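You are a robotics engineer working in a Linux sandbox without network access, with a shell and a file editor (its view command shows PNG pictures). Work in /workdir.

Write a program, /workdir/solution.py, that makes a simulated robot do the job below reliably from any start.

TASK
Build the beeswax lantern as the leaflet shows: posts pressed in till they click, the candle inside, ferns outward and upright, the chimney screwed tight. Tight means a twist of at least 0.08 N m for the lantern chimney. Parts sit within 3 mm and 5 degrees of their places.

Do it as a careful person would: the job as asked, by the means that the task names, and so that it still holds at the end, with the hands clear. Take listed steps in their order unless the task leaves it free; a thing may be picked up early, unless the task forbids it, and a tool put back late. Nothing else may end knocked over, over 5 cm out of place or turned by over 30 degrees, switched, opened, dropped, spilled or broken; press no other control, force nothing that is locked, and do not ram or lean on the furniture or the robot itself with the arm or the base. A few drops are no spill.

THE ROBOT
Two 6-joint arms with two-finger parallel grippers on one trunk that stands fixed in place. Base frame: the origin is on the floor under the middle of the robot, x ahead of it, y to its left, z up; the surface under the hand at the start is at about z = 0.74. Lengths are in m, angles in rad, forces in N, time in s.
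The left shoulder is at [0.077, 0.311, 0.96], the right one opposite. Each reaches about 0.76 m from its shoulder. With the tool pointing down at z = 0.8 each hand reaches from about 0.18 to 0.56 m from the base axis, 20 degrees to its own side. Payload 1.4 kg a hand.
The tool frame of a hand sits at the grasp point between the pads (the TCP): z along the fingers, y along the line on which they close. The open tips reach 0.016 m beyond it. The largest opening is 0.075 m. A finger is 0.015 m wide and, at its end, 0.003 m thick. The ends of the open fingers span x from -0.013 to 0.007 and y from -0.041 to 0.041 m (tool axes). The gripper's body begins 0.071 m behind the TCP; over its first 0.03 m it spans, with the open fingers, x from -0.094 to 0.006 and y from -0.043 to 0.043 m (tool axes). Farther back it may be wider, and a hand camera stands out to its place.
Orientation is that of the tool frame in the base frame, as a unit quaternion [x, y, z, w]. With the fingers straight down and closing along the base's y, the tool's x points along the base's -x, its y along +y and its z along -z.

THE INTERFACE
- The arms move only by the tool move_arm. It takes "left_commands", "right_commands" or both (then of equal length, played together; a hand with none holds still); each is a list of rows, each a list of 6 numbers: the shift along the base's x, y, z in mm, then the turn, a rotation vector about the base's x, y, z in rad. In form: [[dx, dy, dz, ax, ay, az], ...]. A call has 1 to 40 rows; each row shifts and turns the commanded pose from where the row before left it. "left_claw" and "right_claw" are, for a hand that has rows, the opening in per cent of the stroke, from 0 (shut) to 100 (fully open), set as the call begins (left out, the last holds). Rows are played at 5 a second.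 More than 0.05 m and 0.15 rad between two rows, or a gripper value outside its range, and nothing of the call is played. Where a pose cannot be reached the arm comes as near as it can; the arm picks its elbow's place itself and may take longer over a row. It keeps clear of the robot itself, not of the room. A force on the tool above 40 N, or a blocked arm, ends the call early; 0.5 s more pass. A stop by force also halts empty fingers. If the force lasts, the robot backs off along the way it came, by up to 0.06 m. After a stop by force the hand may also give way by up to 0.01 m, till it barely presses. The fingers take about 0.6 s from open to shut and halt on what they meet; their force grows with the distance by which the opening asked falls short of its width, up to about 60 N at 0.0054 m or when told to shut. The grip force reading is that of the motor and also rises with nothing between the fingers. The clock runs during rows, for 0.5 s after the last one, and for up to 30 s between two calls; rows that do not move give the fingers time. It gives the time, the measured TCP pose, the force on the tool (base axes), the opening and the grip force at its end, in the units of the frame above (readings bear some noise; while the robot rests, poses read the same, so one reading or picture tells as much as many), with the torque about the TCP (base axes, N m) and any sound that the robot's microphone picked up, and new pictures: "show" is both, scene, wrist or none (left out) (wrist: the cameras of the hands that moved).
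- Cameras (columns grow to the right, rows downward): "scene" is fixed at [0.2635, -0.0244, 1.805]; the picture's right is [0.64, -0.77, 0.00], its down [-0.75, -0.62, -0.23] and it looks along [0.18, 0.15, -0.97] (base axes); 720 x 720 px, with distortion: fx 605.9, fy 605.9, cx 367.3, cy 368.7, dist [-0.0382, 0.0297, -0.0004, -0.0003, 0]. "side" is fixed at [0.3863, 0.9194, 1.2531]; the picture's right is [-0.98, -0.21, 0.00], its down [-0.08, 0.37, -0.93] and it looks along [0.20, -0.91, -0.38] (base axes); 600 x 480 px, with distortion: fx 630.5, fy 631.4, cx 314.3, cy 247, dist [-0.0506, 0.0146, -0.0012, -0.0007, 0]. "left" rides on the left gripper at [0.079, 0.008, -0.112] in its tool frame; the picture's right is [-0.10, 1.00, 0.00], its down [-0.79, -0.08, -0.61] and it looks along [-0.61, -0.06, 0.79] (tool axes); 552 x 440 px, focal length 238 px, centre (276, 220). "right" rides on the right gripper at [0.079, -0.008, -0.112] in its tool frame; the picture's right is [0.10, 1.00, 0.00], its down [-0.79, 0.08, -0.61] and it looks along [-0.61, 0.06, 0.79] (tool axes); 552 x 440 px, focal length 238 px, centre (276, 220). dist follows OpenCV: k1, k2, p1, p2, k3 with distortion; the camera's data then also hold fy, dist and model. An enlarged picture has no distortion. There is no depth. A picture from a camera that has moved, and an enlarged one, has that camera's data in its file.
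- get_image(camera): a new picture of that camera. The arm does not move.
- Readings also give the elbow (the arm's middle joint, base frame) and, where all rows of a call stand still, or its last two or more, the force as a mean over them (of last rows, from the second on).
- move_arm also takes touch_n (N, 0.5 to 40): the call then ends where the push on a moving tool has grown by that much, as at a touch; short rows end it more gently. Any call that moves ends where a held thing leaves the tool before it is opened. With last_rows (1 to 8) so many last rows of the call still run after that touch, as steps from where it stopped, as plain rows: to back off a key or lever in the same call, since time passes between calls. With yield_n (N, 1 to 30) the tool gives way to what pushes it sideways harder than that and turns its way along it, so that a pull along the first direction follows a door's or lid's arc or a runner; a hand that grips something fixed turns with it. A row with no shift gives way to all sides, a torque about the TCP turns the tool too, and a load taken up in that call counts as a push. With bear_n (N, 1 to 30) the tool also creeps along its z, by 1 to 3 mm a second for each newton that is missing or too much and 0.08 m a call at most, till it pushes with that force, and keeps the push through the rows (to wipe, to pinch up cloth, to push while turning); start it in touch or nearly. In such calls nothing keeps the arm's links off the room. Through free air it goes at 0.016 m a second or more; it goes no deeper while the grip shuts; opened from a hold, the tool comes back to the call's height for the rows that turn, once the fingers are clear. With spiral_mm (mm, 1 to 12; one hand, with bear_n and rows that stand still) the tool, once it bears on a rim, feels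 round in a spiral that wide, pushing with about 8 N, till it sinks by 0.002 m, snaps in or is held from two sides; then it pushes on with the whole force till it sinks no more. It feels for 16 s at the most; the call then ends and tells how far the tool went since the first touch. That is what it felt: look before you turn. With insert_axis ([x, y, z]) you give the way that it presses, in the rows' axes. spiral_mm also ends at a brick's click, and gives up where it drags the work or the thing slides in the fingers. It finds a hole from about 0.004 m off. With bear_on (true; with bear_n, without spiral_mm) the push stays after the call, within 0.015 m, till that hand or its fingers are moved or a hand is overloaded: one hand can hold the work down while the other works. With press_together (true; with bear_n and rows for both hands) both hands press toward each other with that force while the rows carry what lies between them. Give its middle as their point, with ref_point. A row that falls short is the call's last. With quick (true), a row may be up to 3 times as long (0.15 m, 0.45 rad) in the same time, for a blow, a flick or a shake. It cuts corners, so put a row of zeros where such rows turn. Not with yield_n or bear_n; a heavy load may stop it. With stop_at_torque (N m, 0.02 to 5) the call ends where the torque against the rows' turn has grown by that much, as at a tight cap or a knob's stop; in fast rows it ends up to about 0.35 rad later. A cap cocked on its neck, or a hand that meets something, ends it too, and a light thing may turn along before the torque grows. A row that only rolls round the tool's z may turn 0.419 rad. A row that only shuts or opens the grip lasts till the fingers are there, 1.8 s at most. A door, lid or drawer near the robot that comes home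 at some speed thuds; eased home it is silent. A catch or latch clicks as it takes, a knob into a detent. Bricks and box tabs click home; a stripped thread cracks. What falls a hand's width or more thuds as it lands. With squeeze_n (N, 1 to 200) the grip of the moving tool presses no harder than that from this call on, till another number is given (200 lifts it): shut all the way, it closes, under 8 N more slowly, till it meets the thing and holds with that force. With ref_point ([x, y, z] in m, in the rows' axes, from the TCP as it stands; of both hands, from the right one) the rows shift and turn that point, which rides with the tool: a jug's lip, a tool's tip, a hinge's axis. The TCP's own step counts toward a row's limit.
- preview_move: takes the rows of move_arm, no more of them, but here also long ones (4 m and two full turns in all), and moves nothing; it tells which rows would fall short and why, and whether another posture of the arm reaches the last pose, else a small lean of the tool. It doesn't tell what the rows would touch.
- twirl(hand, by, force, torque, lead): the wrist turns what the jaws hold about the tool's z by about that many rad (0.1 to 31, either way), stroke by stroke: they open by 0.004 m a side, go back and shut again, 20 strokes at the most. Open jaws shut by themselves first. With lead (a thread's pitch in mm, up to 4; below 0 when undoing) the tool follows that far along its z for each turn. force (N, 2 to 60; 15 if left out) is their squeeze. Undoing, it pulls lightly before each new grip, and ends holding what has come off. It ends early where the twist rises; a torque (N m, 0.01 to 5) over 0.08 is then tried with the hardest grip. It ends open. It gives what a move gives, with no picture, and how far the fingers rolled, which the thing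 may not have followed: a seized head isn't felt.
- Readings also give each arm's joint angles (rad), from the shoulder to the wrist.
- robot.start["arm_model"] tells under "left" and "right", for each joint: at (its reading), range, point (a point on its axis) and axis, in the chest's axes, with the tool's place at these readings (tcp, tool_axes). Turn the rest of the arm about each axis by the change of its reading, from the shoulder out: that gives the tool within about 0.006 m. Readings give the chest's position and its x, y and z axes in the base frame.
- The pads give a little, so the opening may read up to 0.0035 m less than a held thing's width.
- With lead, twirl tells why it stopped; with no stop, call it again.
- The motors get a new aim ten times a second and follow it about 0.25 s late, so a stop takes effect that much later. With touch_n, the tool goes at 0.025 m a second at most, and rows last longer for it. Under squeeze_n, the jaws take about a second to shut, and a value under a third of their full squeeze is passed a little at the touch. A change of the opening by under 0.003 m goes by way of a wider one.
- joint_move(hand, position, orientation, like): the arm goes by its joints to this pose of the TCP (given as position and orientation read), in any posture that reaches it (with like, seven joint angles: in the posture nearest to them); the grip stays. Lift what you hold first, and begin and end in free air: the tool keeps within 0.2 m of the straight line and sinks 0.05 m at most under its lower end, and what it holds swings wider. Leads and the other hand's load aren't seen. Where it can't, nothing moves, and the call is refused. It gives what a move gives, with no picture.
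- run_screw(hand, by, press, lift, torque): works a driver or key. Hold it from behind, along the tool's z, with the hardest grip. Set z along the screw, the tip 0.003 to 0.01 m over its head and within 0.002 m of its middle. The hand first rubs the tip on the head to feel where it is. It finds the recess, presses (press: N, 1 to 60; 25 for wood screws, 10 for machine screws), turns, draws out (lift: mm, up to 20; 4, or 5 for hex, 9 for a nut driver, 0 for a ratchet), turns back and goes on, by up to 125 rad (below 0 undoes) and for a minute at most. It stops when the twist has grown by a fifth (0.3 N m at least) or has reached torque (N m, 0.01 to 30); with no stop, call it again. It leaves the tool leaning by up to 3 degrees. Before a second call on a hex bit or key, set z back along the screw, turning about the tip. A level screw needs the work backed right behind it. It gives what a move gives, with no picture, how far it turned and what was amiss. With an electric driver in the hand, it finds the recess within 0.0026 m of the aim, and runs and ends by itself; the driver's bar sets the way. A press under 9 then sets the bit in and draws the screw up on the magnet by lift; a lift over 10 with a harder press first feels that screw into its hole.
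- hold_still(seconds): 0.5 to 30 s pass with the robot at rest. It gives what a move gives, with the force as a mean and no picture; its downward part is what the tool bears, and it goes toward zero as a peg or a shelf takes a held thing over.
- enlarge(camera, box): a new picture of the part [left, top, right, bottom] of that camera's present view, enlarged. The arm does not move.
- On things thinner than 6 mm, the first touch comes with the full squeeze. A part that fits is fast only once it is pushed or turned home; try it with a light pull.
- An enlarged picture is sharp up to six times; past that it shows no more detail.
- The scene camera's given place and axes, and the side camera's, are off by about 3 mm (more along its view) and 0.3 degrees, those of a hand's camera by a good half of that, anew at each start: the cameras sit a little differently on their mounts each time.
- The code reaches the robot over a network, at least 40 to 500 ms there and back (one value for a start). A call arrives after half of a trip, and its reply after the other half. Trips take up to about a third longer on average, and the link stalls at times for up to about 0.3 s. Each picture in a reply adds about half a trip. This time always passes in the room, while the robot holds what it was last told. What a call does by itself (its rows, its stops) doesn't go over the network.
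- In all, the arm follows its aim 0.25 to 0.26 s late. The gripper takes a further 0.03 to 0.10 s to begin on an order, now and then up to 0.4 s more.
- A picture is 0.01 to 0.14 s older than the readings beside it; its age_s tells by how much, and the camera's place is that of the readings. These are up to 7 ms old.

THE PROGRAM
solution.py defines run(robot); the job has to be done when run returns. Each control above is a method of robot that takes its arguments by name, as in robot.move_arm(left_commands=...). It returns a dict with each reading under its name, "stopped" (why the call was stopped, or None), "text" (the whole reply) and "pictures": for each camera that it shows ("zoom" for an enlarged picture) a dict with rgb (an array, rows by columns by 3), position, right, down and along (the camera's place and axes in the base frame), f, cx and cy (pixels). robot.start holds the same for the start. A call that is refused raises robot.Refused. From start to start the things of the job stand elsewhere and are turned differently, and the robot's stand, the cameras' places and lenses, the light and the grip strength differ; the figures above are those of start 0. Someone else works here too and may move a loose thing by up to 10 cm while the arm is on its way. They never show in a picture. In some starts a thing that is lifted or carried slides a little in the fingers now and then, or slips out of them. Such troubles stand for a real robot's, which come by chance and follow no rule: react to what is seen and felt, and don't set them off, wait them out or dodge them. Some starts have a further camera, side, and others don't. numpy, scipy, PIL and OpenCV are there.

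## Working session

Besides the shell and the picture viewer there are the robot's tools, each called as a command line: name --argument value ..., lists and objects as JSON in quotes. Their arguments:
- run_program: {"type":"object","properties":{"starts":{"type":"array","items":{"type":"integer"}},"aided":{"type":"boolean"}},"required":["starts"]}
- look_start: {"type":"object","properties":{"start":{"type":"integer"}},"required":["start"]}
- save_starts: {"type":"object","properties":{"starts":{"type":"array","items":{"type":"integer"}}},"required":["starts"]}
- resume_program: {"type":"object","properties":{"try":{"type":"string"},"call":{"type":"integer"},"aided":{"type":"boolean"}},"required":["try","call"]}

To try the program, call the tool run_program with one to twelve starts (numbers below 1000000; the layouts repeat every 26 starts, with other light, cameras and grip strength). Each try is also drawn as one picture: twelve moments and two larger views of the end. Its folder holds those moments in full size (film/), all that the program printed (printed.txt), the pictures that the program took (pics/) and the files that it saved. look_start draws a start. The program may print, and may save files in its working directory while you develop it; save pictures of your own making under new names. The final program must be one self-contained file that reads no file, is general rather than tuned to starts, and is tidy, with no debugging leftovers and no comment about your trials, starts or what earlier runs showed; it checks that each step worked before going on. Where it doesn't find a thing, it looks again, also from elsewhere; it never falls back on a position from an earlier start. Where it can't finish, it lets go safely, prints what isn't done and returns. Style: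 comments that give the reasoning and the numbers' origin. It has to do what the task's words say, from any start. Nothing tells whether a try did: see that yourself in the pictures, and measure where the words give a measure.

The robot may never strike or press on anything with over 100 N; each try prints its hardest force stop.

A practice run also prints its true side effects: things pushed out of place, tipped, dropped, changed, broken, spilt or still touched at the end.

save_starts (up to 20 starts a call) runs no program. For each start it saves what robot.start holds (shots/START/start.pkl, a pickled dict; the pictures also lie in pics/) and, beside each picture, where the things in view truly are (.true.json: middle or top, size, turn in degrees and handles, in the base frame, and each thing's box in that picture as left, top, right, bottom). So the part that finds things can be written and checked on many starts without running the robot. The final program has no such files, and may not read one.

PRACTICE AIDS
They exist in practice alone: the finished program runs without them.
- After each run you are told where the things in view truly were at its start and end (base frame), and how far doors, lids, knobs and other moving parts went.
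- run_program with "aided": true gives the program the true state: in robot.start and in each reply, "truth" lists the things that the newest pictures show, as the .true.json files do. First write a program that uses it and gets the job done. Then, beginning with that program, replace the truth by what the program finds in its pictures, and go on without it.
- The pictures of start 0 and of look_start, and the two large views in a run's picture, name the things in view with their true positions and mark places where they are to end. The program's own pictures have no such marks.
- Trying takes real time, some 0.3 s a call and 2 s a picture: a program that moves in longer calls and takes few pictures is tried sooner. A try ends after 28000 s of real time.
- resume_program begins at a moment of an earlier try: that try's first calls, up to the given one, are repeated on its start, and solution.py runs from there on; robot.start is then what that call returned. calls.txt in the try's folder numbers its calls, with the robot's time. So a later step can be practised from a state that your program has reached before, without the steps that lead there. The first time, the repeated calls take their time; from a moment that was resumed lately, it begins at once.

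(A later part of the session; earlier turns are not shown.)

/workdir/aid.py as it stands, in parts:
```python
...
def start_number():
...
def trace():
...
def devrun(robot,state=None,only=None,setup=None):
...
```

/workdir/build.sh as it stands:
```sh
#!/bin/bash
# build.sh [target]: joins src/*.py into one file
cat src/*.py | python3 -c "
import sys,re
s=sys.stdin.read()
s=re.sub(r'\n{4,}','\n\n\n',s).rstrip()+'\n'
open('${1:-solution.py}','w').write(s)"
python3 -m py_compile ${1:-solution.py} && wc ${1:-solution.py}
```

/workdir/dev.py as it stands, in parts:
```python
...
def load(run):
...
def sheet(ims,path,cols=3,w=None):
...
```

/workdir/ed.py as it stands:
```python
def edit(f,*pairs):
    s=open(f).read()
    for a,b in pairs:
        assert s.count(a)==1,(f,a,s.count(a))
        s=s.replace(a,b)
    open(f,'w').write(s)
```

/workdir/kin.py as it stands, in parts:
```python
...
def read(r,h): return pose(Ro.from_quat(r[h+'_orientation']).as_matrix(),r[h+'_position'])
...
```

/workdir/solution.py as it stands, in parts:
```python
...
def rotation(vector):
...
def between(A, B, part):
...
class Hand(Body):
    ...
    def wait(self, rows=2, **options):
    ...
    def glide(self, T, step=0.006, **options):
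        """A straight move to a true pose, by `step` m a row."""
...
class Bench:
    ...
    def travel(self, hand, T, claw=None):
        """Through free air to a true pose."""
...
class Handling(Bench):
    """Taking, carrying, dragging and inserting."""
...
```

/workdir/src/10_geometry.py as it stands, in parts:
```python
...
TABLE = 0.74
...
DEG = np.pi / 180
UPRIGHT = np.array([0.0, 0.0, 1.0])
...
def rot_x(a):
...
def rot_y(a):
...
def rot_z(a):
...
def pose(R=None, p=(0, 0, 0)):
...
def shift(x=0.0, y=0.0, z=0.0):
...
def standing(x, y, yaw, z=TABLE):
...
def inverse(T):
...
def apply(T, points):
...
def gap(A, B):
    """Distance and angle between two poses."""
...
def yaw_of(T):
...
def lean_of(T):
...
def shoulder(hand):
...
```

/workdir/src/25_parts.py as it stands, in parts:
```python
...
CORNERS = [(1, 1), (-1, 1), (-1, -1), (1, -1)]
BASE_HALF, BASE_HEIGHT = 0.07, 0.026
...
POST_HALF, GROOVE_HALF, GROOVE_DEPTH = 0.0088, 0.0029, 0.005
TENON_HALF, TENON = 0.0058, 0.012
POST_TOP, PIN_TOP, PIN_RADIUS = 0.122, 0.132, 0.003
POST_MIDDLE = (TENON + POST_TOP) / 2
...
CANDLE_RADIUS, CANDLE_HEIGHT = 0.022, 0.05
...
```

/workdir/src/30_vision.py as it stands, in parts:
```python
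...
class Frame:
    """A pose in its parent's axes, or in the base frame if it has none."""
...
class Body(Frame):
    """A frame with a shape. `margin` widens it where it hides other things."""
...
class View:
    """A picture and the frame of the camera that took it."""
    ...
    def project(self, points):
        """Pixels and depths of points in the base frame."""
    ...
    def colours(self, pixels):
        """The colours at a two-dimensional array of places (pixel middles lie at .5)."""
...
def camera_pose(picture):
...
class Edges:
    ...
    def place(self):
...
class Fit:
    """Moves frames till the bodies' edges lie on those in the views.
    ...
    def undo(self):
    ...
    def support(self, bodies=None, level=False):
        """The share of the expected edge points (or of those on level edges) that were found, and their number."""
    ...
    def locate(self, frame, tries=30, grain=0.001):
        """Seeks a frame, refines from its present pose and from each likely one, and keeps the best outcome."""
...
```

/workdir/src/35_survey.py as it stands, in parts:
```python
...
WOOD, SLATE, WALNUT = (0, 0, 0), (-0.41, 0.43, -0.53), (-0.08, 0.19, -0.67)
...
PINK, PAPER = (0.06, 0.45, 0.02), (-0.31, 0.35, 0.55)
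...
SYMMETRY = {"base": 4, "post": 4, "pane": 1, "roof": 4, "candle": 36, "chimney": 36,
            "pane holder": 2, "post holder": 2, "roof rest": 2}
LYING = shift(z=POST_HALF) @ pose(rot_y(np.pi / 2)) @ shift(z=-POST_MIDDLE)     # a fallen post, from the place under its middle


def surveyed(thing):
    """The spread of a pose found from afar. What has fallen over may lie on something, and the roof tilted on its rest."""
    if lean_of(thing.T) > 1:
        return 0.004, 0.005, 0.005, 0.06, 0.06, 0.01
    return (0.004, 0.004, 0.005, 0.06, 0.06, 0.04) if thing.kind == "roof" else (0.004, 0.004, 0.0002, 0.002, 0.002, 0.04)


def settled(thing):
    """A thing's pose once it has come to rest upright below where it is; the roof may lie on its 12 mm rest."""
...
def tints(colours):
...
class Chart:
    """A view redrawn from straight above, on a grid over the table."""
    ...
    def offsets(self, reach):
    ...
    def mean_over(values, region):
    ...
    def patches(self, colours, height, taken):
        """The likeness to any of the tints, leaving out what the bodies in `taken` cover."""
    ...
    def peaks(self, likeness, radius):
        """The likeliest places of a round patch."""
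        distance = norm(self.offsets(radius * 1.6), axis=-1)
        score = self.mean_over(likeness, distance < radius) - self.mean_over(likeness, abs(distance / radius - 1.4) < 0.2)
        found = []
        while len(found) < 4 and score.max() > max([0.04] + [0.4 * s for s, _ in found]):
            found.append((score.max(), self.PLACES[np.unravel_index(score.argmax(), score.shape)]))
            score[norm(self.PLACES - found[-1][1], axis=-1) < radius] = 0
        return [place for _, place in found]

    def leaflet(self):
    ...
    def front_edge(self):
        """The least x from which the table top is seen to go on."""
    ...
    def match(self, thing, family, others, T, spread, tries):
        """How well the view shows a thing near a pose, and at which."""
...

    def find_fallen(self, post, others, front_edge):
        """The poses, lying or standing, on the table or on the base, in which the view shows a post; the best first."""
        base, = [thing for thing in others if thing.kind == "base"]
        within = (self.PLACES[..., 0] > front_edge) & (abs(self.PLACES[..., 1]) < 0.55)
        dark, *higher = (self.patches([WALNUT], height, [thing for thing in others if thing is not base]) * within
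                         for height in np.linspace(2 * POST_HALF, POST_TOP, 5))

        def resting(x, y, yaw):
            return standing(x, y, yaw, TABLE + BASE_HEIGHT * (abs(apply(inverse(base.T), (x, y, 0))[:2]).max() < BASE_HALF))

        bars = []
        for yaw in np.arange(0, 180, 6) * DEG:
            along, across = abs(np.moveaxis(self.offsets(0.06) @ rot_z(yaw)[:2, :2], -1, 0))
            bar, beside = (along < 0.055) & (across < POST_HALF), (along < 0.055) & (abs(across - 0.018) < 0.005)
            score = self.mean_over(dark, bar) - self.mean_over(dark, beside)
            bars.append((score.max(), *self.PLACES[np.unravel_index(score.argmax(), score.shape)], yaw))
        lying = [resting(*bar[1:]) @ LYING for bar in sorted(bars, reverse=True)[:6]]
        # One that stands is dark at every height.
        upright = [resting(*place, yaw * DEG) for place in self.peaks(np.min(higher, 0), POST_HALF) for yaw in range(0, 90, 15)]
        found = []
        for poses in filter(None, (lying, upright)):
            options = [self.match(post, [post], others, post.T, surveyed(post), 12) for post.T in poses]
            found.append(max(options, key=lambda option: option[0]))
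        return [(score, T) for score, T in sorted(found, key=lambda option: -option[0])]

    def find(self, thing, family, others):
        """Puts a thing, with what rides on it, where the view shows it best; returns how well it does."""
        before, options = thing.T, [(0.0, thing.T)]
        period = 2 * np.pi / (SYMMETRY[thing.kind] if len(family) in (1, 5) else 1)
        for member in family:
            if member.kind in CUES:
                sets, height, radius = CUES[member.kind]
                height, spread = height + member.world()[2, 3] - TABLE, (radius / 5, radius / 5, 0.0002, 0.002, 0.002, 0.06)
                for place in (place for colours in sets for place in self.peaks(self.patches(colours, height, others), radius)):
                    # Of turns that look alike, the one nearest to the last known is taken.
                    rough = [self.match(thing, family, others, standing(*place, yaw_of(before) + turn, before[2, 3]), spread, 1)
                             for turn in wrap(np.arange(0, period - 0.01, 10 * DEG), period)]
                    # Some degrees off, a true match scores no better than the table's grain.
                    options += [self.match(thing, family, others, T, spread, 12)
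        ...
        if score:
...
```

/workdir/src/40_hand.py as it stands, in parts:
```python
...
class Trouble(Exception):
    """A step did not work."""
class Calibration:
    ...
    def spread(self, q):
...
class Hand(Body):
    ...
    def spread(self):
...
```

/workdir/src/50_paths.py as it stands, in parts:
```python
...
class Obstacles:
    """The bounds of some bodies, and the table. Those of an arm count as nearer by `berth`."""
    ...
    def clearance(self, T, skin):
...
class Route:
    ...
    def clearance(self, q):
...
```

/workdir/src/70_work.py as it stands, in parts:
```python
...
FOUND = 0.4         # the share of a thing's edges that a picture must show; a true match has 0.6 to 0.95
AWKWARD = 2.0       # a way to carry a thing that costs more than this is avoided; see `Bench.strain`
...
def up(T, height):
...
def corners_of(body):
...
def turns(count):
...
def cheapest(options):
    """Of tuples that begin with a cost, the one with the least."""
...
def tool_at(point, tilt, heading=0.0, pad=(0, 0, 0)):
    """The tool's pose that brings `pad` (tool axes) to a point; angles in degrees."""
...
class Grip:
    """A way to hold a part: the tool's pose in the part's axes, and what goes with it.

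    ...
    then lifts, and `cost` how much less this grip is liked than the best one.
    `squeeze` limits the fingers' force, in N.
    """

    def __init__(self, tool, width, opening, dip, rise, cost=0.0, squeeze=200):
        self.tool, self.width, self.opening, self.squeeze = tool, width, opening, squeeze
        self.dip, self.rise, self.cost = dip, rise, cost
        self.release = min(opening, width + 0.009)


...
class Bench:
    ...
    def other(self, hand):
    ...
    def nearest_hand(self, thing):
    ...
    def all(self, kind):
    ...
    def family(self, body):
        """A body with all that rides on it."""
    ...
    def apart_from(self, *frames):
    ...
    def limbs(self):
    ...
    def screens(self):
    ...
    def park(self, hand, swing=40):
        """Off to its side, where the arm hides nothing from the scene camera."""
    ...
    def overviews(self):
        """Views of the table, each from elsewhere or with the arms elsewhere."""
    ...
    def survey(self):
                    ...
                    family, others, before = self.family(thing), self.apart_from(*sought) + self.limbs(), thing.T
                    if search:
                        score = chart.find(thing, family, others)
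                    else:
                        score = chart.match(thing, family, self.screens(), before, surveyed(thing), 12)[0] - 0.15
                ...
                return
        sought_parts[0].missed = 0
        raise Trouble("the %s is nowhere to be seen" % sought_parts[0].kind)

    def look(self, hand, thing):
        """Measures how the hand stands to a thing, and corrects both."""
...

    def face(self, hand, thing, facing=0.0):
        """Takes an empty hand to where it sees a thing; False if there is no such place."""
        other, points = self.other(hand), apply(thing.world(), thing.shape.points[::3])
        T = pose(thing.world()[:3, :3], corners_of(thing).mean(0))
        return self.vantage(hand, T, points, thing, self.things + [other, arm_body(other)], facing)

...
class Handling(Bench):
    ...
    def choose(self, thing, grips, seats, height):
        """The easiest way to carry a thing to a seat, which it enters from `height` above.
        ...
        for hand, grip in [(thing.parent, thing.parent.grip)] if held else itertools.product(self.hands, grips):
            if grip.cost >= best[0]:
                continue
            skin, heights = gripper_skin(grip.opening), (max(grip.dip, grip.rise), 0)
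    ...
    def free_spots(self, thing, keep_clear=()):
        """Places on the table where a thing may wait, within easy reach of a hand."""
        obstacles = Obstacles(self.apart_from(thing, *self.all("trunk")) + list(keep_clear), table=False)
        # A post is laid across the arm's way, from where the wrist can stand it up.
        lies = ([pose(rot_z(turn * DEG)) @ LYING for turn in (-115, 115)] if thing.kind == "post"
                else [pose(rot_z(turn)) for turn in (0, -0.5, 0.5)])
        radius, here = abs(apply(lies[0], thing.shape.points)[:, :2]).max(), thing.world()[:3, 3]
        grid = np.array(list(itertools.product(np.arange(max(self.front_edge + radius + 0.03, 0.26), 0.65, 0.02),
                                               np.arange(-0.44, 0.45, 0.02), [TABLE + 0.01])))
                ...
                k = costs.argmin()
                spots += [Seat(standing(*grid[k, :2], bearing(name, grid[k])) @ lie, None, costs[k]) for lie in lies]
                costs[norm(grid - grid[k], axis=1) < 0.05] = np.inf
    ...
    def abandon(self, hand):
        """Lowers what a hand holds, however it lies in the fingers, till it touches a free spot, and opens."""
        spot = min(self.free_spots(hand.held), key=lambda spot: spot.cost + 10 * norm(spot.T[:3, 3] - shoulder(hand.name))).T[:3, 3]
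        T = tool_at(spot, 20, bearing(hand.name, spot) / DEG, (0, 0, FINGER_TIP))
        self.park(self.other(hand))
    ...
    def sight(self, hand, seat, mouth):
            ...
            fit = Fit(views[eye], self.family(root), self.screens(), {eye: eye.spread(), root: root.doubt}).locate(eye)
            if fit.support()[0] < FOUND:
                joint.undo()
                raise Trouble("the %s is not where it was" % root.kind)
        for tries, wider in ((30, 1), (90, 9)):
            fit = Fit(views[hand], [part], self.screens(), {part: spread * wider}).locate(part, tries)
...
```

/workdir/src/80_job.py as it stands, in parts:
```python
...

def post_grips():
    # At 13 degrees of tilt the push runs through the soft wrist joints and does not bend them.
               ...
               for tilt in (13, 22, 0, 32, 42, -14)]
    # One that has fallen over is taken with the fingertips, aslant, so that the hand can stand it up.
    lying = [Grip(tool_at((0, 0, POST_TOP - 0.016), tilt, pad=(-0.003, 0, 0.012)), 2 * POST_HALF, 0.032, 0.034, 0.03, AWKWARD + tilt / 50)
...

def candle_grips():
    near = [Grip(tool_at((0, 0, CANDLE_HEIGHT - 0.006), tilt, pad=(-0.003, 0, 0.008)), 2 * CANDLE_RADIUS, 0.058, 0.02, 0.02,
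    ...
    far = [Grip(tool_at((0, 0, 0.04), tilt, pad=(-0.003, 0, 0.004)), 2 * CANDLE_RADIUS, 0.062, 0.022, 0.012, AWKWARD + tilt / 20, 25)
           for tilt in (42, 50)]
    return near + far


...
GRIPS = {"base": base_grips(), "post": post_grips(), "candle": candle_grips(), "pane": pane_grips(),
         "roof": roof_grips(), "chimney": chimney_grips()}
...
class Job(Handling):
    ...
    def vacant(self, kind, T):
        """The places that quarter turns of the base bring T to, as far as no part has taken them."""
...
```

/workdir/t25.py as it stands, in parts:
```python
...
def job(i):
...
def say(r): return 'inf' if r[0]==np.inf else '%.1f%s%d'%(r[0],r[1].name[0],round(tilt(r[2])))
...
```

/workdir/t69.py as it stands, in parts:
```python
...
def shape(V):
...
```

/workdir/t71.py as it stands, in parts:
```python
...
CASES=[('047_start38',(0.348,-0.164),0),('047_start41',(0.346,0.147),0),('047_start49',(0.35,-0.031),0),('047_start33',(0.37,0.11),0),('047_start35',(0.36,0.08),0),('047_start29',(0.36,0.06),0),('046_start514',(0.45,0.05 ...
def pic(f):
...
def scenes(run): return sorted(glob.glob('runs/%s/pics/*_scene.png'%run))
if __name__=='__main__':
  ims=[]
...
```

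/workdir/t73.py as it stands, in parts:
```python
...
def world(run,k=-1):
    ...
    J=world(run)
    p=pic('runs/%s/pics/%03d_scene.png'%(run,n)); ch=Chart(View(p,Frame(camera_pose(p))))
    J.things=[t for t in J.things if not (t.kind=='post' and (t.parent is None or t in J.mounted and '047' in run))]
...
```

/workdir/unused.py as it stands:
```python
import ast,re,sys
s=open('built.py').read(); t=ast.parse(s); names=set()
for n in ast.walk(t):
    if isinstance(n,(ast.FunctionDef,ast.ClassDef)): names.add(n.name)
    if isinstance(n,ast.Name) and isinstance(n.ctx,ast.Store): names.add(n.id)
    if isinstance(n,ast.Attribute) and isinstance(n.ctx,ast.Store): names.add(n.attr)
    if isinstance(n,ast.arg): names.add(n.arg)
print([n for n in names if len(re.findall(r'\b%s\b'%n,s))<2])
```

```bash
cd /workdir; sed -n '/^class Obstacles/,/^def /p' src/50_paths.py; cat > /tmp/e.py <<'E'
from ed import edit
edit('src/35_survey.py',
('''        found = []
        for poses in filter(None, (lying, upright)):
            options = [self.match(post, [post], others, post.T, surveyed(post), 12) for post.T in poses]
            found.append(max(options, key=lambda option: option[0]))
        return [(score, T) for score, T in sorted(found, key=lambda option: -option[0])]
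''','''        options = [self.match(post, [post], others, post.T, surveyed(post), 12) for post.T in lying + upright]
        # The shaded side of the base or of a holder looks like a post that is sunk into it.
        solid, axis, found = Obstacles(others, table=False), np.outer(np.linspace(TENON, POST_TOP, 12), UPRIGHT), []
        for score, T in sorted(options, key=lambda option: -option[0]):
            if score > FOUND and solid.clearance(T, axis) > 0.003 and all(gap(T, better[1])[0] > 0.02 for better in found):
                found.append((score, T))
        return found
'''))
E
PYTHONPATH=. python /tmp/e.py; ./build.sh; timeout 500 python t73.py
```

```text
class Obstacles:
    """The bounds of some bodies, and the table. Those of an arm count as nearer by `berth`."""

    def __init__(self, bodies, table=True, berth=0.0):
        bounds = [(body.world() @ B, half, berth * (body.kind in ("hand", "arm"))) for body in bodies for B, half in body.shape.bounds]
        if table:
            bounds.append((shift(0.5, 0, TABLE - 0.5), (2, 2, 0.5), 0.0))
        poses, self.halves, self.berths = (np.array(column) for column in zip(*bounds))
        self.middles, self.axes = poses[:, :3, 3], poses[:, :3, :3]

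    def distances(self, points, far=0.05):
        """Each point's distance from the nearest bound (below 0 inside), up to `far`."""
        middle = (points.min(0) + points.max(0)) / 2
        off = abs(np.einsum("sji,sj->si", self.axes, middle - self.middles)) - self.halves
        near = norm(np.maximum(off, 0), axis=1) - self.berths < norm(points - middle, axis=1).max() + far
        if not near.any():
            return np.full(len(points), far)
        off = abs((points[None] - self.middles[near, None]) @ self.axes[near]) - self.halves[near, None]
        outside = np.sqrt(np.square(np.maximum(off, 0)).sum(2)) - self.berths[near, None]
        return np.minimum((outside + np.minimum(off.max(2), 0)).min(0), far)

    def clearance(self, T, skin):
        return self.distances(apply(T, skin)).min()


def arm_line(name, q):
  2461  15160 123044 solution.py
047_start38 (0.348, -0.164) [(0.81, 'up', array([367., -38., 832.]), 16)] 1.5
047_start41 (0.346, 0.147) [(0.49, 'up', array([ 542., -265.,  806.]), 77)] 2.2
047_start49 (0.35, -0.031) [(0.83, 'up', array([360.,  16., 832.]), 15)] 2.2
047_start33 (0.37, 0.11) [(0.72, 'lying', array([418.,  22., 751.]), 157)] 2.3
047_start35 (0.36, 0.08) [(0.7, 'lying', array([360., 117., 752.]), 90)] 1.9
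047_start29 (0.36, 0.06) [(0.57, 'up', array([364.,  46., 806.]), 30)] 1.6
046_start514 (0.45, 0.05) [(0.75, 'lying', array([448.,  51., 748.]), 83)] 2.3
```

```bash
cd /workdir; cat > t74.py <<'E'
from t73 import *
run,n='047_start41',122
J=world(run); p=pic('runs/%s/pics/%03d_scene.png'%(run,n)); ch=Chart(View(p,Frame(camera_pose(p))))
print([(t.kind,(t.world()[:3,3]*1000).round()) for t in J.things if t.parent is None or t.kind=='post'])
o=[t for t in J.things if t.kind!='base']
hs=[ch.patches([WALNUT],h,o) for h in np.linspace(2*POST_HALF,POST_TOP,5)]
m=np.min(hs[1:],0); print(ch.peaks(m,POST_HALF))
sheet([cv2.cvtColor(np.uint8(255*h),cv2.COLOR_GRAY2BGR) for h in hs+[m]],'v/b.jpg',3)
E
python t74.py
```

```text
[('trunk', array([0., 0., 0.])), ('base', array([304., -48., 740.])), ('roof', array([564., 433., 750.])), ('candle', array([ 641., -165.,  740.])), ('pane holder', array([ 450., -273.,  740.])), ('chimney', array([310., 105., 740.])), ('post holder', array([373., 335., 740.])), ('roof rest', array([566., 376., 740.])), ('post', array([345., 402., 748.])), ('post', array([364., 357., 748.])), ('post', array([382., 313., 748.])), ('post', array([400., 269., 748.])), ('leaflet', array([676., 124., 740.]))]
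[array([0.356, 0.148]), array([ 0.54 , -0.264]), array([ 0.544, -0.252]), array([0.728, 0.652])]
```

View /workdir/v/b.jpg

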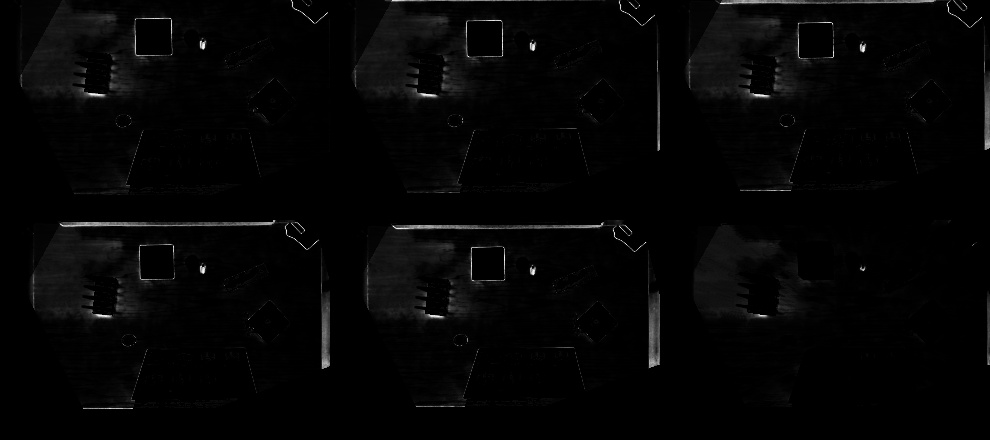

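```bash
cd /workdir; cat >> t74.py <<'E'
post=Body('post',np.eye(4))
for yaw in range(0,90,15):
    post.T=standing(.356,.148,yaw*DEG); f=Fit([ch.view],[post],J.things,{post:surveyed(post)}).locate(post,12,0.002); print(yaw,np.round(f.support(),2),(post.T[:3,3]*1000).round(),round(yaw_of(post.T)/DEG))
E
python t74.py | tail -6; sed -n 150,182p src/80_job.py; sed -n '/^def candle_shape/,/^def /p' src/25_parts.py; grep -n "def lean_of" -A3 src/*.py; grep -n "def yaw_of" -A3 src/*.py
```

```text
0 [ 0.53 24.  ] [353. 147. 740.] 0
15 [ 0.43 23.  ] [353. 151. 740.] 15
30 [ 0.45 26.  ] [353. 149. 740.] 30
45 [ 0.46 28.  ] [356. 150. 740.] 45
60 [ 0.49 26.  ] [352. 149. 740.] 60
75 [ 0.41 23.  ] [357. 148. 740.] 75

    def find_stray(self, kind):
        """Seeks a post or pane that has left the fingers: back in its slot, in its seat, or fallen over."""
        part = self.unmounted(kind)[0]
        if part.parent:
            return
        for seat in filter(None, (part.slot, part.seat)):
            part.T, part.parent = seat.T, seat.parent
            hand = self.nearest_hand(part)
            self.park(self.other(hand))
            if self.face(hand, part, facing=0.6) and self.gauge([hand], part, seat) < 0.006:
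                return
        part.attach(None)
        for view in self.overviews() if kind == "post" else ():
            if Chart(view).find_fallen(part, self.apart_from(part) + self.limbs(), self.front_edge) > FOUND + 0.1:
                with contextlib.suppress(Trouble):
                    return self.tell_ends(part)
        raise Trouble("a %s has fallen where the hands can't take it up" % kind)

    def tell_ends(self, post):
        """Looks at a lying post from close by, and puts its pin at the end where the edges match better."""
        hand, post.doubt = self.nearest_hand(post), FALLEN
        self.inspect(hand, post, facing=0.6)
        views, options = [hand.view(), hand.view(corners_of(post))], []
        for post.T in (post.T, post.T @ pose(rot_x(np.pi), (0, 0, 2 * POST_MIDDLE))):
            options.append((-Fit(views, [post], self.screens(), {post: FALLEN}).refine().support()[0], post.T))
        # Its long edges alone make a fair match even far along its length.
        if -cheapest(options)[0] < 0.66:
            raise Trouble("the ends of the post are not clear")
        post.T, post.doubt, post.slot, post.seat = cheapest(options)[1], FALLEN, None, None

    def vacant(self, kind, T):
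        """The places that quarter turns of the base bring T to, as far as no part has taken them."""
def candle_shape():
    shape = Shape()
    shape.solids.append(drum(CANDLE_RADIUS, 0, CANDLE_RADIUS, CANDLE_HEIGHT))
    shape.circle(CANDLE_RADIUS, 0, 32)
    shape.circle(CANDLE_RADIUS, CANDLE_HEIGHT, 32)
    shape.circle(0.0195, CANDLE_HEIGHT, 32, weight=0.5)
    shape.flank(CANDLE_RADIUS, 0, CANDLE_HEIGHT, 12)
    return shape.bound(span(0, CANDLE_RADIUS), span(0, CANDLE_RADIUS), (0, CANDLE_HEIGHT))


def chimney_shape():
src/10_geometry.py:90:def lean_of(T):
src/10_geometry.py-91-    return math.acos(min(1.0, max(-1.0, T[2, 2])))
src/10_geometry.py-92-
src/10_geometry.py-93-
src/10_geometry.py:86:def yaw_of(T):
src/10_geometry.py-87-    return math.atan2(T[1, 0] - T[0, 1], T[0, 0] + T[1, 1])
src/10_geometry.py-88-
src/10_geometry.py-89-
```

```bash
cd /workdir; cat > /tmp/e.py <<'E'
from ed import edit
import re
s=open('src/35_survey.py').read()
a=s.index('    def find_fallen('); b=s.index('    def find(self')
s=s[:a]+'''    def fallen_poses(self, thing, others, front_edge):
        """The likeliest poses of a thing that has fallen: lying or standing, on the table or on the base."""
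        tint, half, middle = FALLS[thing.kind]
        base, = [other for other in others if other.kind == "base"]
        within = (self.PLACES[..., 0] > front_edge) & (abs(self.PLACES[..., 1]) < 0.55)
        low, *higher = (self.patches([tint], height, [other for other in others if other is not base]) * within
                        for height in np.linspace(1.5 * half, 1.8 * middle, 5))

        def resting(x, y, yaw):
            return standing(x, y, yaw, TABLE + BASE_HEIGHT * (abs(apply(inverse(base.T), (x, y, 0))[:2]).max() < BASE_HALF))

        # Lying, it is a bar of its colour; standing, it has that colour at every height.
        bars = []
        for yaw in np.arange(0, 180, 6) * DEG:
            along, across = abs(np.moveaxis(self.offsets(0.06) @ rot_z(yaw)[:2, :2], -1, 0))
            bar, beside = ((along < 0.8 * middle) & strip for strip in (across < half, abs(across - half - 0.009) < 0.005))
            score = self.mean_over(low, bar) - self.mean_over(low, beside)
            bars.append((score.max(), *self.PLACES[np.unravel_index(score.argmax(), score.shape)], yaw))
        guesses = [resting(*bar[1:]) @ lying(thing) for bar in bars if bar[0] > 0.75 * max(bars)[0]]
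        guesses += [resting(*place, yaw * DEG) for place in self.peaks(np.min(higher, 0), half)
                    for yaw in range(0, 360 // SYMMETRY[thing.kind], 15)]
        options = [self.match(thing, [thing], others, thing.T, surveyed(thing), 12) for thing.T in guesses]
        # The shaded side of the base or of a holder looks like a post that is sunk into it.
        solid, axis, found = Obstacles(others, table=False), np.outer(np.linspace(0.2, 1.8, 12) * middle, UPRIGHT), []
        for score, T in sorted(options, key=lambda option: -option[0]):
            if score > 0.25 and solid.clearance(T, axis) > 0.003 and all(gap(T, better)[0] > 0.02 for better in found):
                found.append(T)
        return found[:3]

'''+s[b:]
open('src/35_survey.py','w').write(s)
edit('src/35_survey.py',
('''LYING = shift(z=POST_HALF) @ pose(rot_y(np.pi / 2)) @ shift(z=-POST_MIDDLE)     # a fallen post, from the place under its middle
''','''# What the hands can stand up again once it has fallen over: its tint, half its width and the height of its middle.
FALLS = {"post": (WALNUT, POST_HALF, POST_MIDDLE), "candle": (PAPER, CANDLE_RADIUS, CANDLE_HEIGHT / 2)}


def lying(thing):
    """The pose of a thing on its side, from the place under its middle."""
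    _, half, middle = FALLS[thing.kind]
    return shift(z=half) @ pose(rot_y(np.pi / 2)) @ shift(z=-middle)


def lies(thing):
    return lean_of(thing.world()) > 1
'''),
('    if lean_of(thing.T) > 1:\n','    if lies(thing):\n'))
edit('src/70_work.py',
('''                    if search:
                        score''','''                    if search:
                        thing.T = settled(thing) if lies(thing) else before
                        score'''),
('''        sought_parts[0].missed = 0
        raise Trouble("the %s is nowhere to be seen" % sought_parts[0].kind)
''','''        for part in sought_parts:
            part.missed = 0
            self.find_fallen(part)

    def find_fallen(self, thing):
        last_seen = thing.T
        for view in self.overviews() if thing.kind in FALLS else ():
            for thing.T in Chart(view).fallen_poses(thing, self.apart_from(thing) + self.limbs(), self.front_edge):
                if self.confirm(thing):
                    return
            thing.T = last_seen
        raise Trouble("the %s is not to be found where the hands can take it" % thing.kind)

    def confirm(self, thing):
        """Whether a fallen thing is there when seen from close by, which also shows how it is turned or which end is its top."""
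        hand, thing.doubt, candle = self.nearest_hand(thing), surveyed(thing), thing.kind == "candle"
        reverse = pose(rot_x(np.pi), (0, 0, 2 * FALLS[thing.kind][2]))
        self.park(self.other(hand))
        if not self.face(hand, thing, facing=0.6, axes=rot_x(np.pi / 2 * (candle and lies(thing)))):
            return False
        views, options = [hand.view(), hand.view(corners_of(thing))], []
        for thing.T in [thing.T @ turn for turn in ([np.eye(4), reverse] if lies(thing) else turns(24)[:6])]:
            fit = Fit(views, [thing], self.screens(), {hand: hand.spread(), thing: thing.doubt}).locate(hand).locate(thing)
            score = fit.support()[0]
            if candle and lies(thing):
                # Its outline is the same both ways, but the top is pink: 0.47 more red and blue than the white cup has.
                end = CANDLE_HEIGHT * (apply(inverse(thing.T), hand.camera.world()[:3, 3])[2] > CANDLE_HEIGHT / 2)
                spots = [[(*corner * 0.006, z) for corner in CORNERS] for z in (end, CANDLE_HEIGHT - end)]
                near, far = tints(views[1].colours(views[1].project(apply(thing.T, spots))[0]))[..., :2].sum(-1).mean(1)
                score -= 0.3 * ((near > far + 0.2) != (end > 0))
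            options.append((-score, thing.T))
            fit.undo()
        # A post's long edges alone make a fair match even far along its length.
        if -cheapest(options)[0] < 0.66:
            return False
        thing.T, thing.slot, thing.seat = cheapest(options)[1], None, None
        self.look(hand, thing)
        return True
'''),
('''    def face(self, hand, thing, facing=0.0):
        """Takes an empty hand to where it sees a thing; False if there is no such place."""''',
'''    def face(self, hand, thing, facing=0.0, axes=np.eye(3)):
        """Takes an empty hand to where it sees a thing, from along the y of these axes of it; False if there is no such place."""'''),
('T = pose(thing.world()[:3, :3], corners_of(thing).mean(0))','T = pose(thing.world()[:3, :3] @ axes, corners_of(thing).mean(0))'),
('''        # A post is laid across the arm's way, from where the wrist can stand it up.
        lies = ([pose(rot_z(turn * DEG)) @ LYING for turn in (-115, 115)] if thing.kind == "post"
                else [pose(rot_z(turn)) for turn in (0, -0.5, 0.5)])
        radius, here = abs(apply(lies[0], thing.shape.points)[:, :2]).max(), thing.world()[:3, 3]
''','''        ways = [(0, pose(rot_z(turn))) for turn in (0, -0.5, 0.5) if thing.kind != "post"]
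        # What can't be stood up at once is laid across the arm's way, from where the wrist can do it.
        if thing.kind == "post" or lies(thing):
            ways += [(3 * AWKWARD, pose(rot_z(turn * DEG)) @ lying(thing)) for turn in (-115, 115)]
        radius, here = abs(apply(ways[0][1], thing.shape.points)[:, :2]).max(), thing.world()[:3, 3]
'''),
('''@ lie, None, costs[k]) for lie in lies]''','''@ T, None, costs[k] + cost) for cost, T in ways]'''),
('''        spot = min(self.free_spots(hand.held), key=lambda spot: spot.cost + 10 * norm(spot.T[:3, 3] - shoulder(hand.name))).T[:3, 3]
''','''        spot = cheapest((spot.cost + 20 * abs(norm(spot.T[:3, 3] - shoulder(hand.name)) - 0.48), spot.T[:3, 3])
                        for spot in self.free_spots(hand.held))[1]
'''),
('''            if fit.support()[0] < FOUND:
                joint.undo()
                raise Trouble("the %s is not where it was" % root.kind)
''','''            # The camera of a hand that is tilted far looks past the seat; then the lookout's view has to do.
            if fit.support()[0] < FOUND and (eye is eyes[0] or fit.support()[1] > 20):
                joint.undo()
                raise Trouble("the %s is not where it was" % root.kind)
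'''))
s=open('src/80_job.py').read()
a=s.index('        for view in self.overviews() if kind == "post"'); b=s.index('    def vacant(')
s=s[:a]+'        self.find_fallen(part)\n\n'+s[b:]
a=s.index('    # One that has fallen over is taken with'); b=s.index('def candle_grips')
s=s[:a]+'    return upright + fallen_grips("post", POST_TOP - 0.016, 0.012)\n\n\n'+s[b:]
s=s.replace('def post_grips():','''def fallen_grips(kind, height, pad):
    """A thing on its side is taken aslant, so that the hand can stand it up; if it points the wrong way, by its middle to turn it."""
    _, half, middle = FALLS[kind]
    tools = [(tool_at((0, 0, height), tilt), AWKWARD + tilt / 50) for tilt in (48, 56, 64)]
    tools += [(tool_at((0, 0, middle), 90 + tilt) @ pose(rot_z(roll)), 2 * AWKWARD + abs(tilt) / 50)
              for tilt in (0, 20, -20, 40, -40) for roll in (0, np.pi)]
    return [Grip(tool @ shift(0.003, 0, -pad), 2 * half, 2 * half + 0.015, 0.034, 0.03, cost) for tool, cost in tools]


def post_grips():''')
open('src/80_job.py','w').write(s)
E
PYTHONPATH=. python /tmp/e.py; grep -n "GRIPS\[" src/*.py | cut -c1-170; grep -n "^CORNERS" src/*.py; grep -n "def apply" -A3 src/10_geometry.py; grep -n "def colours" -A6 src/30_vision.py; grep -n "def undo" -A6 src/30_vision.py
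```

```text
src/80_job.py:211:                self.set_aside(in_way[0], GRIPS[in_way[0].kind], [Body("base", T) for T in way])
src/80_job.py:213:                self.drag(self.base, GRIPS["base"], goal, force=9.0, down=2.0)
src/80_job.py:218:        hand, seat = self.fetch(part, GRIPS[part.kind], seats, mouth + clear)
src/80_job.py:265:        costs = np.array([[self.choose(pane, GRIPS["pane"], [side], PANE_HEIGHT + 0.03)[0] for side in sides] for pane in panes])
src/80_job.py:320:            return min(self.choose(roof, GRIPS["roof"], seats, 0.04)[0], 5 * AWKWARD)
src/80_job.py:338:        hand, grip = self.nearest_hand(self.base), GRIPS["chimney"][0]
src/25_parts.py:3:CORNERS = [(1, 1), (-1, 1), (-1, -1), (1, -1)]
63:def apply(T, points):
64-    return np.asarray(points) @ T[:3, :3].T + T[:3, 3]
65-
66-
85:    def colours(self, pixels):
86-        """The colours at a two-dimensional array of places (pixel middles lie at .5)."""
87-        pixels = (pixels - 0.5).astype(np.float32)
88-        return cv2.remap(self.image, pixels, None, cv2.INTER_LINEAR, borderMode=cv2.BORDER_REPLICATE)
89-
90-
91-def camera_pose(picture):
250:    def undo(self):
251-        for frame, T in zip(self.frames, self.expected):
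252-            frame.T = T
253-
254-    def support(self, bodies=None, level=False):
255-        """The share of the expected edge points (or of those on level edges) that were found, and their number."""
256-        hits = total = 0.0
```

```bash
cd /workdir; cat > /tmp/e.py <<'E'
from ed import edit
edit('src/70_work.py',
('[[(*corner * 0.006, z) for corner in CORNERS]','[[(x * 0.006, y * 0.006, z) for x, y in CORNERS]'),
("`squeeze` limits the fingers' force, in N.","`squeeze` limits the fingers' force, in N; `fallen` marks a grip for a part on its side."),
('''cost=0.0, squeeze=200):
        self.tool, self.width, self.opening, self.squeeze = tool, width, opening, squeeze
        self.dip, self.rise, self.cost = dip, rise, cost
''','''cost=0.0, squeeze=200, fallen=False):
        self.tool, self.width, self.opening, self.squeeze = tool, width, opening, squeeze
        self.dip, self.rise, self.cost, self.fallen = dip, rise, cost, fallen
'''),
('            if grip.cost >= best[0]:\n                continue','            if grip.cost >= best[0] or not held and grip.fallen != lies(thing):\n                continue'))
edit('src/80_job.py',('0.034, 0.03, cost) for tool','0.034, 0.03, cost, fallen=True) for tool'),
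('''           for tilt in (42, 50)]
    return near + far
''','''           for tilt in (42, 50)]
    return near + far + fallen_grips("candle", 0.032, 0.004)
'''))
E
PYTHONPATH=. python /tmp/e.py; ./build.sh; python unused.py
cat > t73.py <<'E'
from t71 import *
import time
def world(run,k=-1):
    J=Job.__new__(Job); f=sorted(glob.glob('runs/%s/state_*.pkl'%run),key=lambda f:int(f.split('_')[-1][:-4]))
    if not f:
        from t25 import job; return job(int(run.split('start')[1])%26)
    J.__dict__.update(pickle.load(open(f[k],'rb'))); return J
if __name__=='__main__':
  for (run,xy,k),n in list(zip(CASES,(98,122,104,95,128,100,199,54,354))):
    J=world(run); kind='candle' if k else 'post'
    p=pic('runs/%s/pics/%03d_scene.png'%(run,n)); ch=Chart(View(p,Frame(camera_pose(p))))
    J.things=[t for t in J.things if not (t.kind==kind and (t.parent is None or t in J.mounted and '047' in run))]
    for t in J.things:
        if t.kind in('base',): ch.find(t,J.family(t),J.apart_from(t))
    post=Body(kind,np.eye(4)); t0=time.time()
    r=ch.fallen_poses(post,J.things,ch.front_edge())
    print(run,xy,[('lying' if lean_of(T)>1 else 'up',(apply(T,(0,0,FALLS[kind][2]))*1000).round(),T[:2,2].round(2)) for T in r],round(time.time()-t0,1),flush=True)
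E
cat t70.py; timeout 500 python t73.py
```

```text
  2501  15448 125204 solution.py
['run', 'OTHER']
from t25 import *
j=job(20); j.base.T=standing(.381,-.072,-97*DEG); post=j.all('post')[0]; post.parent=None
j.things=[t for t in j.things if t.kind in('trunk','base') or t is post]
seats=[Seat(pose(rot_z(np.pi/2))@shift(SOCKET_AT,SOCKET_AT,.014)@t,j.base) for t in turns(4)]
t0=time.time()
for r in (.22,.34,.46,.52,.58):
    out=[]
    for yaw in range(0,200,30):
        post.T=standing(.077+r,.311,yaw*DEG)@LYING; a=j.choose(post,GRIPS['post'],seats,.04); s=say(a)
        if len(a)==1:
            a=j.choose(post,GRIPS['post'],j.free_spots(post),.03); s='>'+say(a)
            if len(a)>1: post.T=a[4].T; s+='>'+say(j.choose(post,GRIPS['post'],seats,.04))
        out.append('%16s'%s)
    print(r,*out)
print(time.time()-t0)
047_start38 (0.348, -0.164) [('up', array([367., -38., 833.]), array([ 0., -0.])), ('lying', array([375.,  24., 776.]), array([-0.31,  0.95])), ('lying', array([310.,  39., 748.]), array([1., 0.]))] 1.4
047_start41 (0.346, 0.147) [('up', array([ 542., -265.,  807.]), array([ 0., -0.])), ('up', array([350., 150., 807.]), array([-0.,  0.]))] 1.7
047_start49 (0.35, -0.031) [('up', array([360.,  16., 833.]), array([0., 0.])), ('up', array([365.,  29., 807.]), array([0., 0.])), ('lying', array([ 933., -275.,  756.]), array([-0.1 ,  0.99]))] 2.0
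047_start33 (0.37, 0.11) [('lying', array([417.,  22., 751.]), array([-0.92,  0.39])), ('up', array([378.,  44., 807.]), array([ 0., -0.])), ('up', array([457.,  16., 807.]), array([0., 0.]))] 1.6
047_start35 (0.36, 0.08) [('lying', array([360., 118., 752.]), array([0., 1.]))] 1.5
047_start29 (0.36, 0.06) [('up', array([364.,  46., 807.]), array([0., 0.])), ('lying', array([394., -29., 780.]), array([-0.04,  1.  ])), ('lying', array([ 305., -116.,  748.]), array([1. , 0.1]))] 1.7
046_start514 (0.45, 0.05) [('lying', array([448.,  52., 747.]), array([0.12, 0.99])), ('up', array([442.,  15., 807.]), array([ 0., -0.])), ('up', array([ 456., -120.,  807.]), array([-0.,  0.]))] 1.5
047_start20 (0.519, -0.096) [('lying', array([ 528., -100.,  761.]), array([-0.58,  0.82])), ('lying', array([ 532., -102.,  764.]), array([0.82, 0.56])), ('up', array([ 527., -101.,  765.]), array([-0., -0.]))] 1.3
044_start476 (0.699, -0.116) [('lying', array([ 696., -122.,  763.]), array([0.58, 0.82])), ('lying', array([ 703., -119.,  757.]), array([-0.8 ,  0.56])), ('lying', array([ 685., -120.,  762.]), array([0.95, 0.31]))] 1.5
```

```bash
cd /workdir; cat > t75.py <<'E'
from t25 import *
j=job(20); j.base.T=standing(.381,-.072,-97*DEG); c=j.all('candle')[0]
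j.things=[t for t in j.things if t.kind in('trunk','base') or t is c]
t0=time.time()
for r in map(float,sys.argv[1:]):
    out=[]
    for yaw in range(0,200,45):
        c.T=standing(.077+r,.311,yaw*DEG)@lying(c); s=''
        for _ in range(2):
            a=j.choose(c,GRIPS['candle'],j.free_spots(c),.03); s+='>'+say(a)
            if len(a)==1: break
            c.T=a[4].T
            if not lies(c): s+='UP'; break
        out.append('%22s'%s)
    print(r,*out,round(time.time()-t0),flush=True)
E
(timeout 170 python t75.py .24 .46 > /tmp/a.txt 2>&1 &  timeout 170 python t75.py .36 .56 > /tmp/b.txt 2>&1; wait); cat /tmp/a.txt /tmp/b.txt; sed -n '/^def devrun/,/^def /p' aid.py
```

```text
0.24              >3.4l56UP              >3.3l48UP              >3.2l48UP              >3.5l48UP      >10.2l90>3.1l48UP 7
0.46      >10.8l90>3.6r56UP      >10.4l90>3.6r56UP              >3.1l48UP      >10.1l90>3.1l48UP      >10.5l90>3.1l48UP 22
0.36      >10.3l90>3.6r56UP              >3.3l56UP              >3.1l48UP              >4.4l56UP              >6.2r50UP 10
0.56     >11.2l130>3.6r56UP      >10.5l90>3.6r56UP              >3.4l56UP      >10.2l90>3.1l48UP      >11.0l50>3.1l48UP 22
def devrun(robot,state=None,only=None,setup=None):
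    r=Log(robot)
    j=restore(r,state) if state else Job(r)
    if setup: setup(j)
    try:
        for k,step in enumerate(j.steps()):
            if only and k not in only: continue
            if k<getattr(j,'at',0): continue
            j.at=k
            if k: checkpoint(j,str(k))
            j.attempt(step)
        print('ALL DONE'); print('ALL DONE',r.n,file=sys.__stdout__)
    except Trouble as t: print('GAVE UP',t); print('GAVE UP',step.__name__,t,file=sys.__stdout__)
    except Exception: traceback.print_exc(file=sys.stdout); sys.stdout.flush(); raise
    j.clear_hands()
    sys.stdout.flush()
def show(run,*numbers,scale=1.3,out='/workdir/v/f.jpg',cols=2):
```

```bash
cd /workdir; cat > e48.py <<'E'
import sys; sys.path.insert(0,'/workdir')
from aid import *
OPT['draw']=False
S=start_number()
POST={33:0.45,38:0.85,40:'quit',29:0.7,41:0.5,49:0.75}
CANDLE={27:(0.4,(0,-.8,0)),28:(0.3,(.8,0,0)),31:(0.4,(-.8,0,0)),32:(0.3,(.55,-.55,0)),34:(0.45,(-.55,-.55,0)),20:(0.35,(0,-.8,0))}
HOW,TURN=(POST[S],None) if S in POST else CANDLE[S]
N=[0]
ins=Job.insert
def insert(s,hand,seat,mouth,tol,clear):
    N[0]+=1
    if HOW=='quit': raise Trouble('induced')
    if N[0]==1:
        goal=between(hand.T,up(seat.world(),mouth+clear)@inverse(hand.held.T),HOW)
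        s.travel(hand,goal)
        if TURN: hand.glide(pose(rotation(TURN)@goal[:3,:3],goal[:3,3]))
        print('INDUCED DROP',(hand.held.world()[:3,3]*1000).round(),flush=True)
        hand.wait(4,claw=0.075); hand.glide(up(hand.T,0.06)); hand.wait(5,claw=0.0)
    return ins(s,hand,seat,mouth,tol,clear)
Handling.insert=insert
trace()
def run(robot): devrun(robot,only=(0,2,3) if S in POST else (0,2,7))
E
grep -n "tell_ends\|find_stray" aid.py; sed -i "s/'tell_ends'/'confirm','find_fallen'/; s/ tell_ends / confirm find_fallen /" aid.py; grep -n "find_stray\|for name in" aid.py | cut -c1-400; cp e48.py solution.py; python -c "
import os,sys
from aid import *
os.chdir('/tmp'); trace()"
```

```text
(no output)
```

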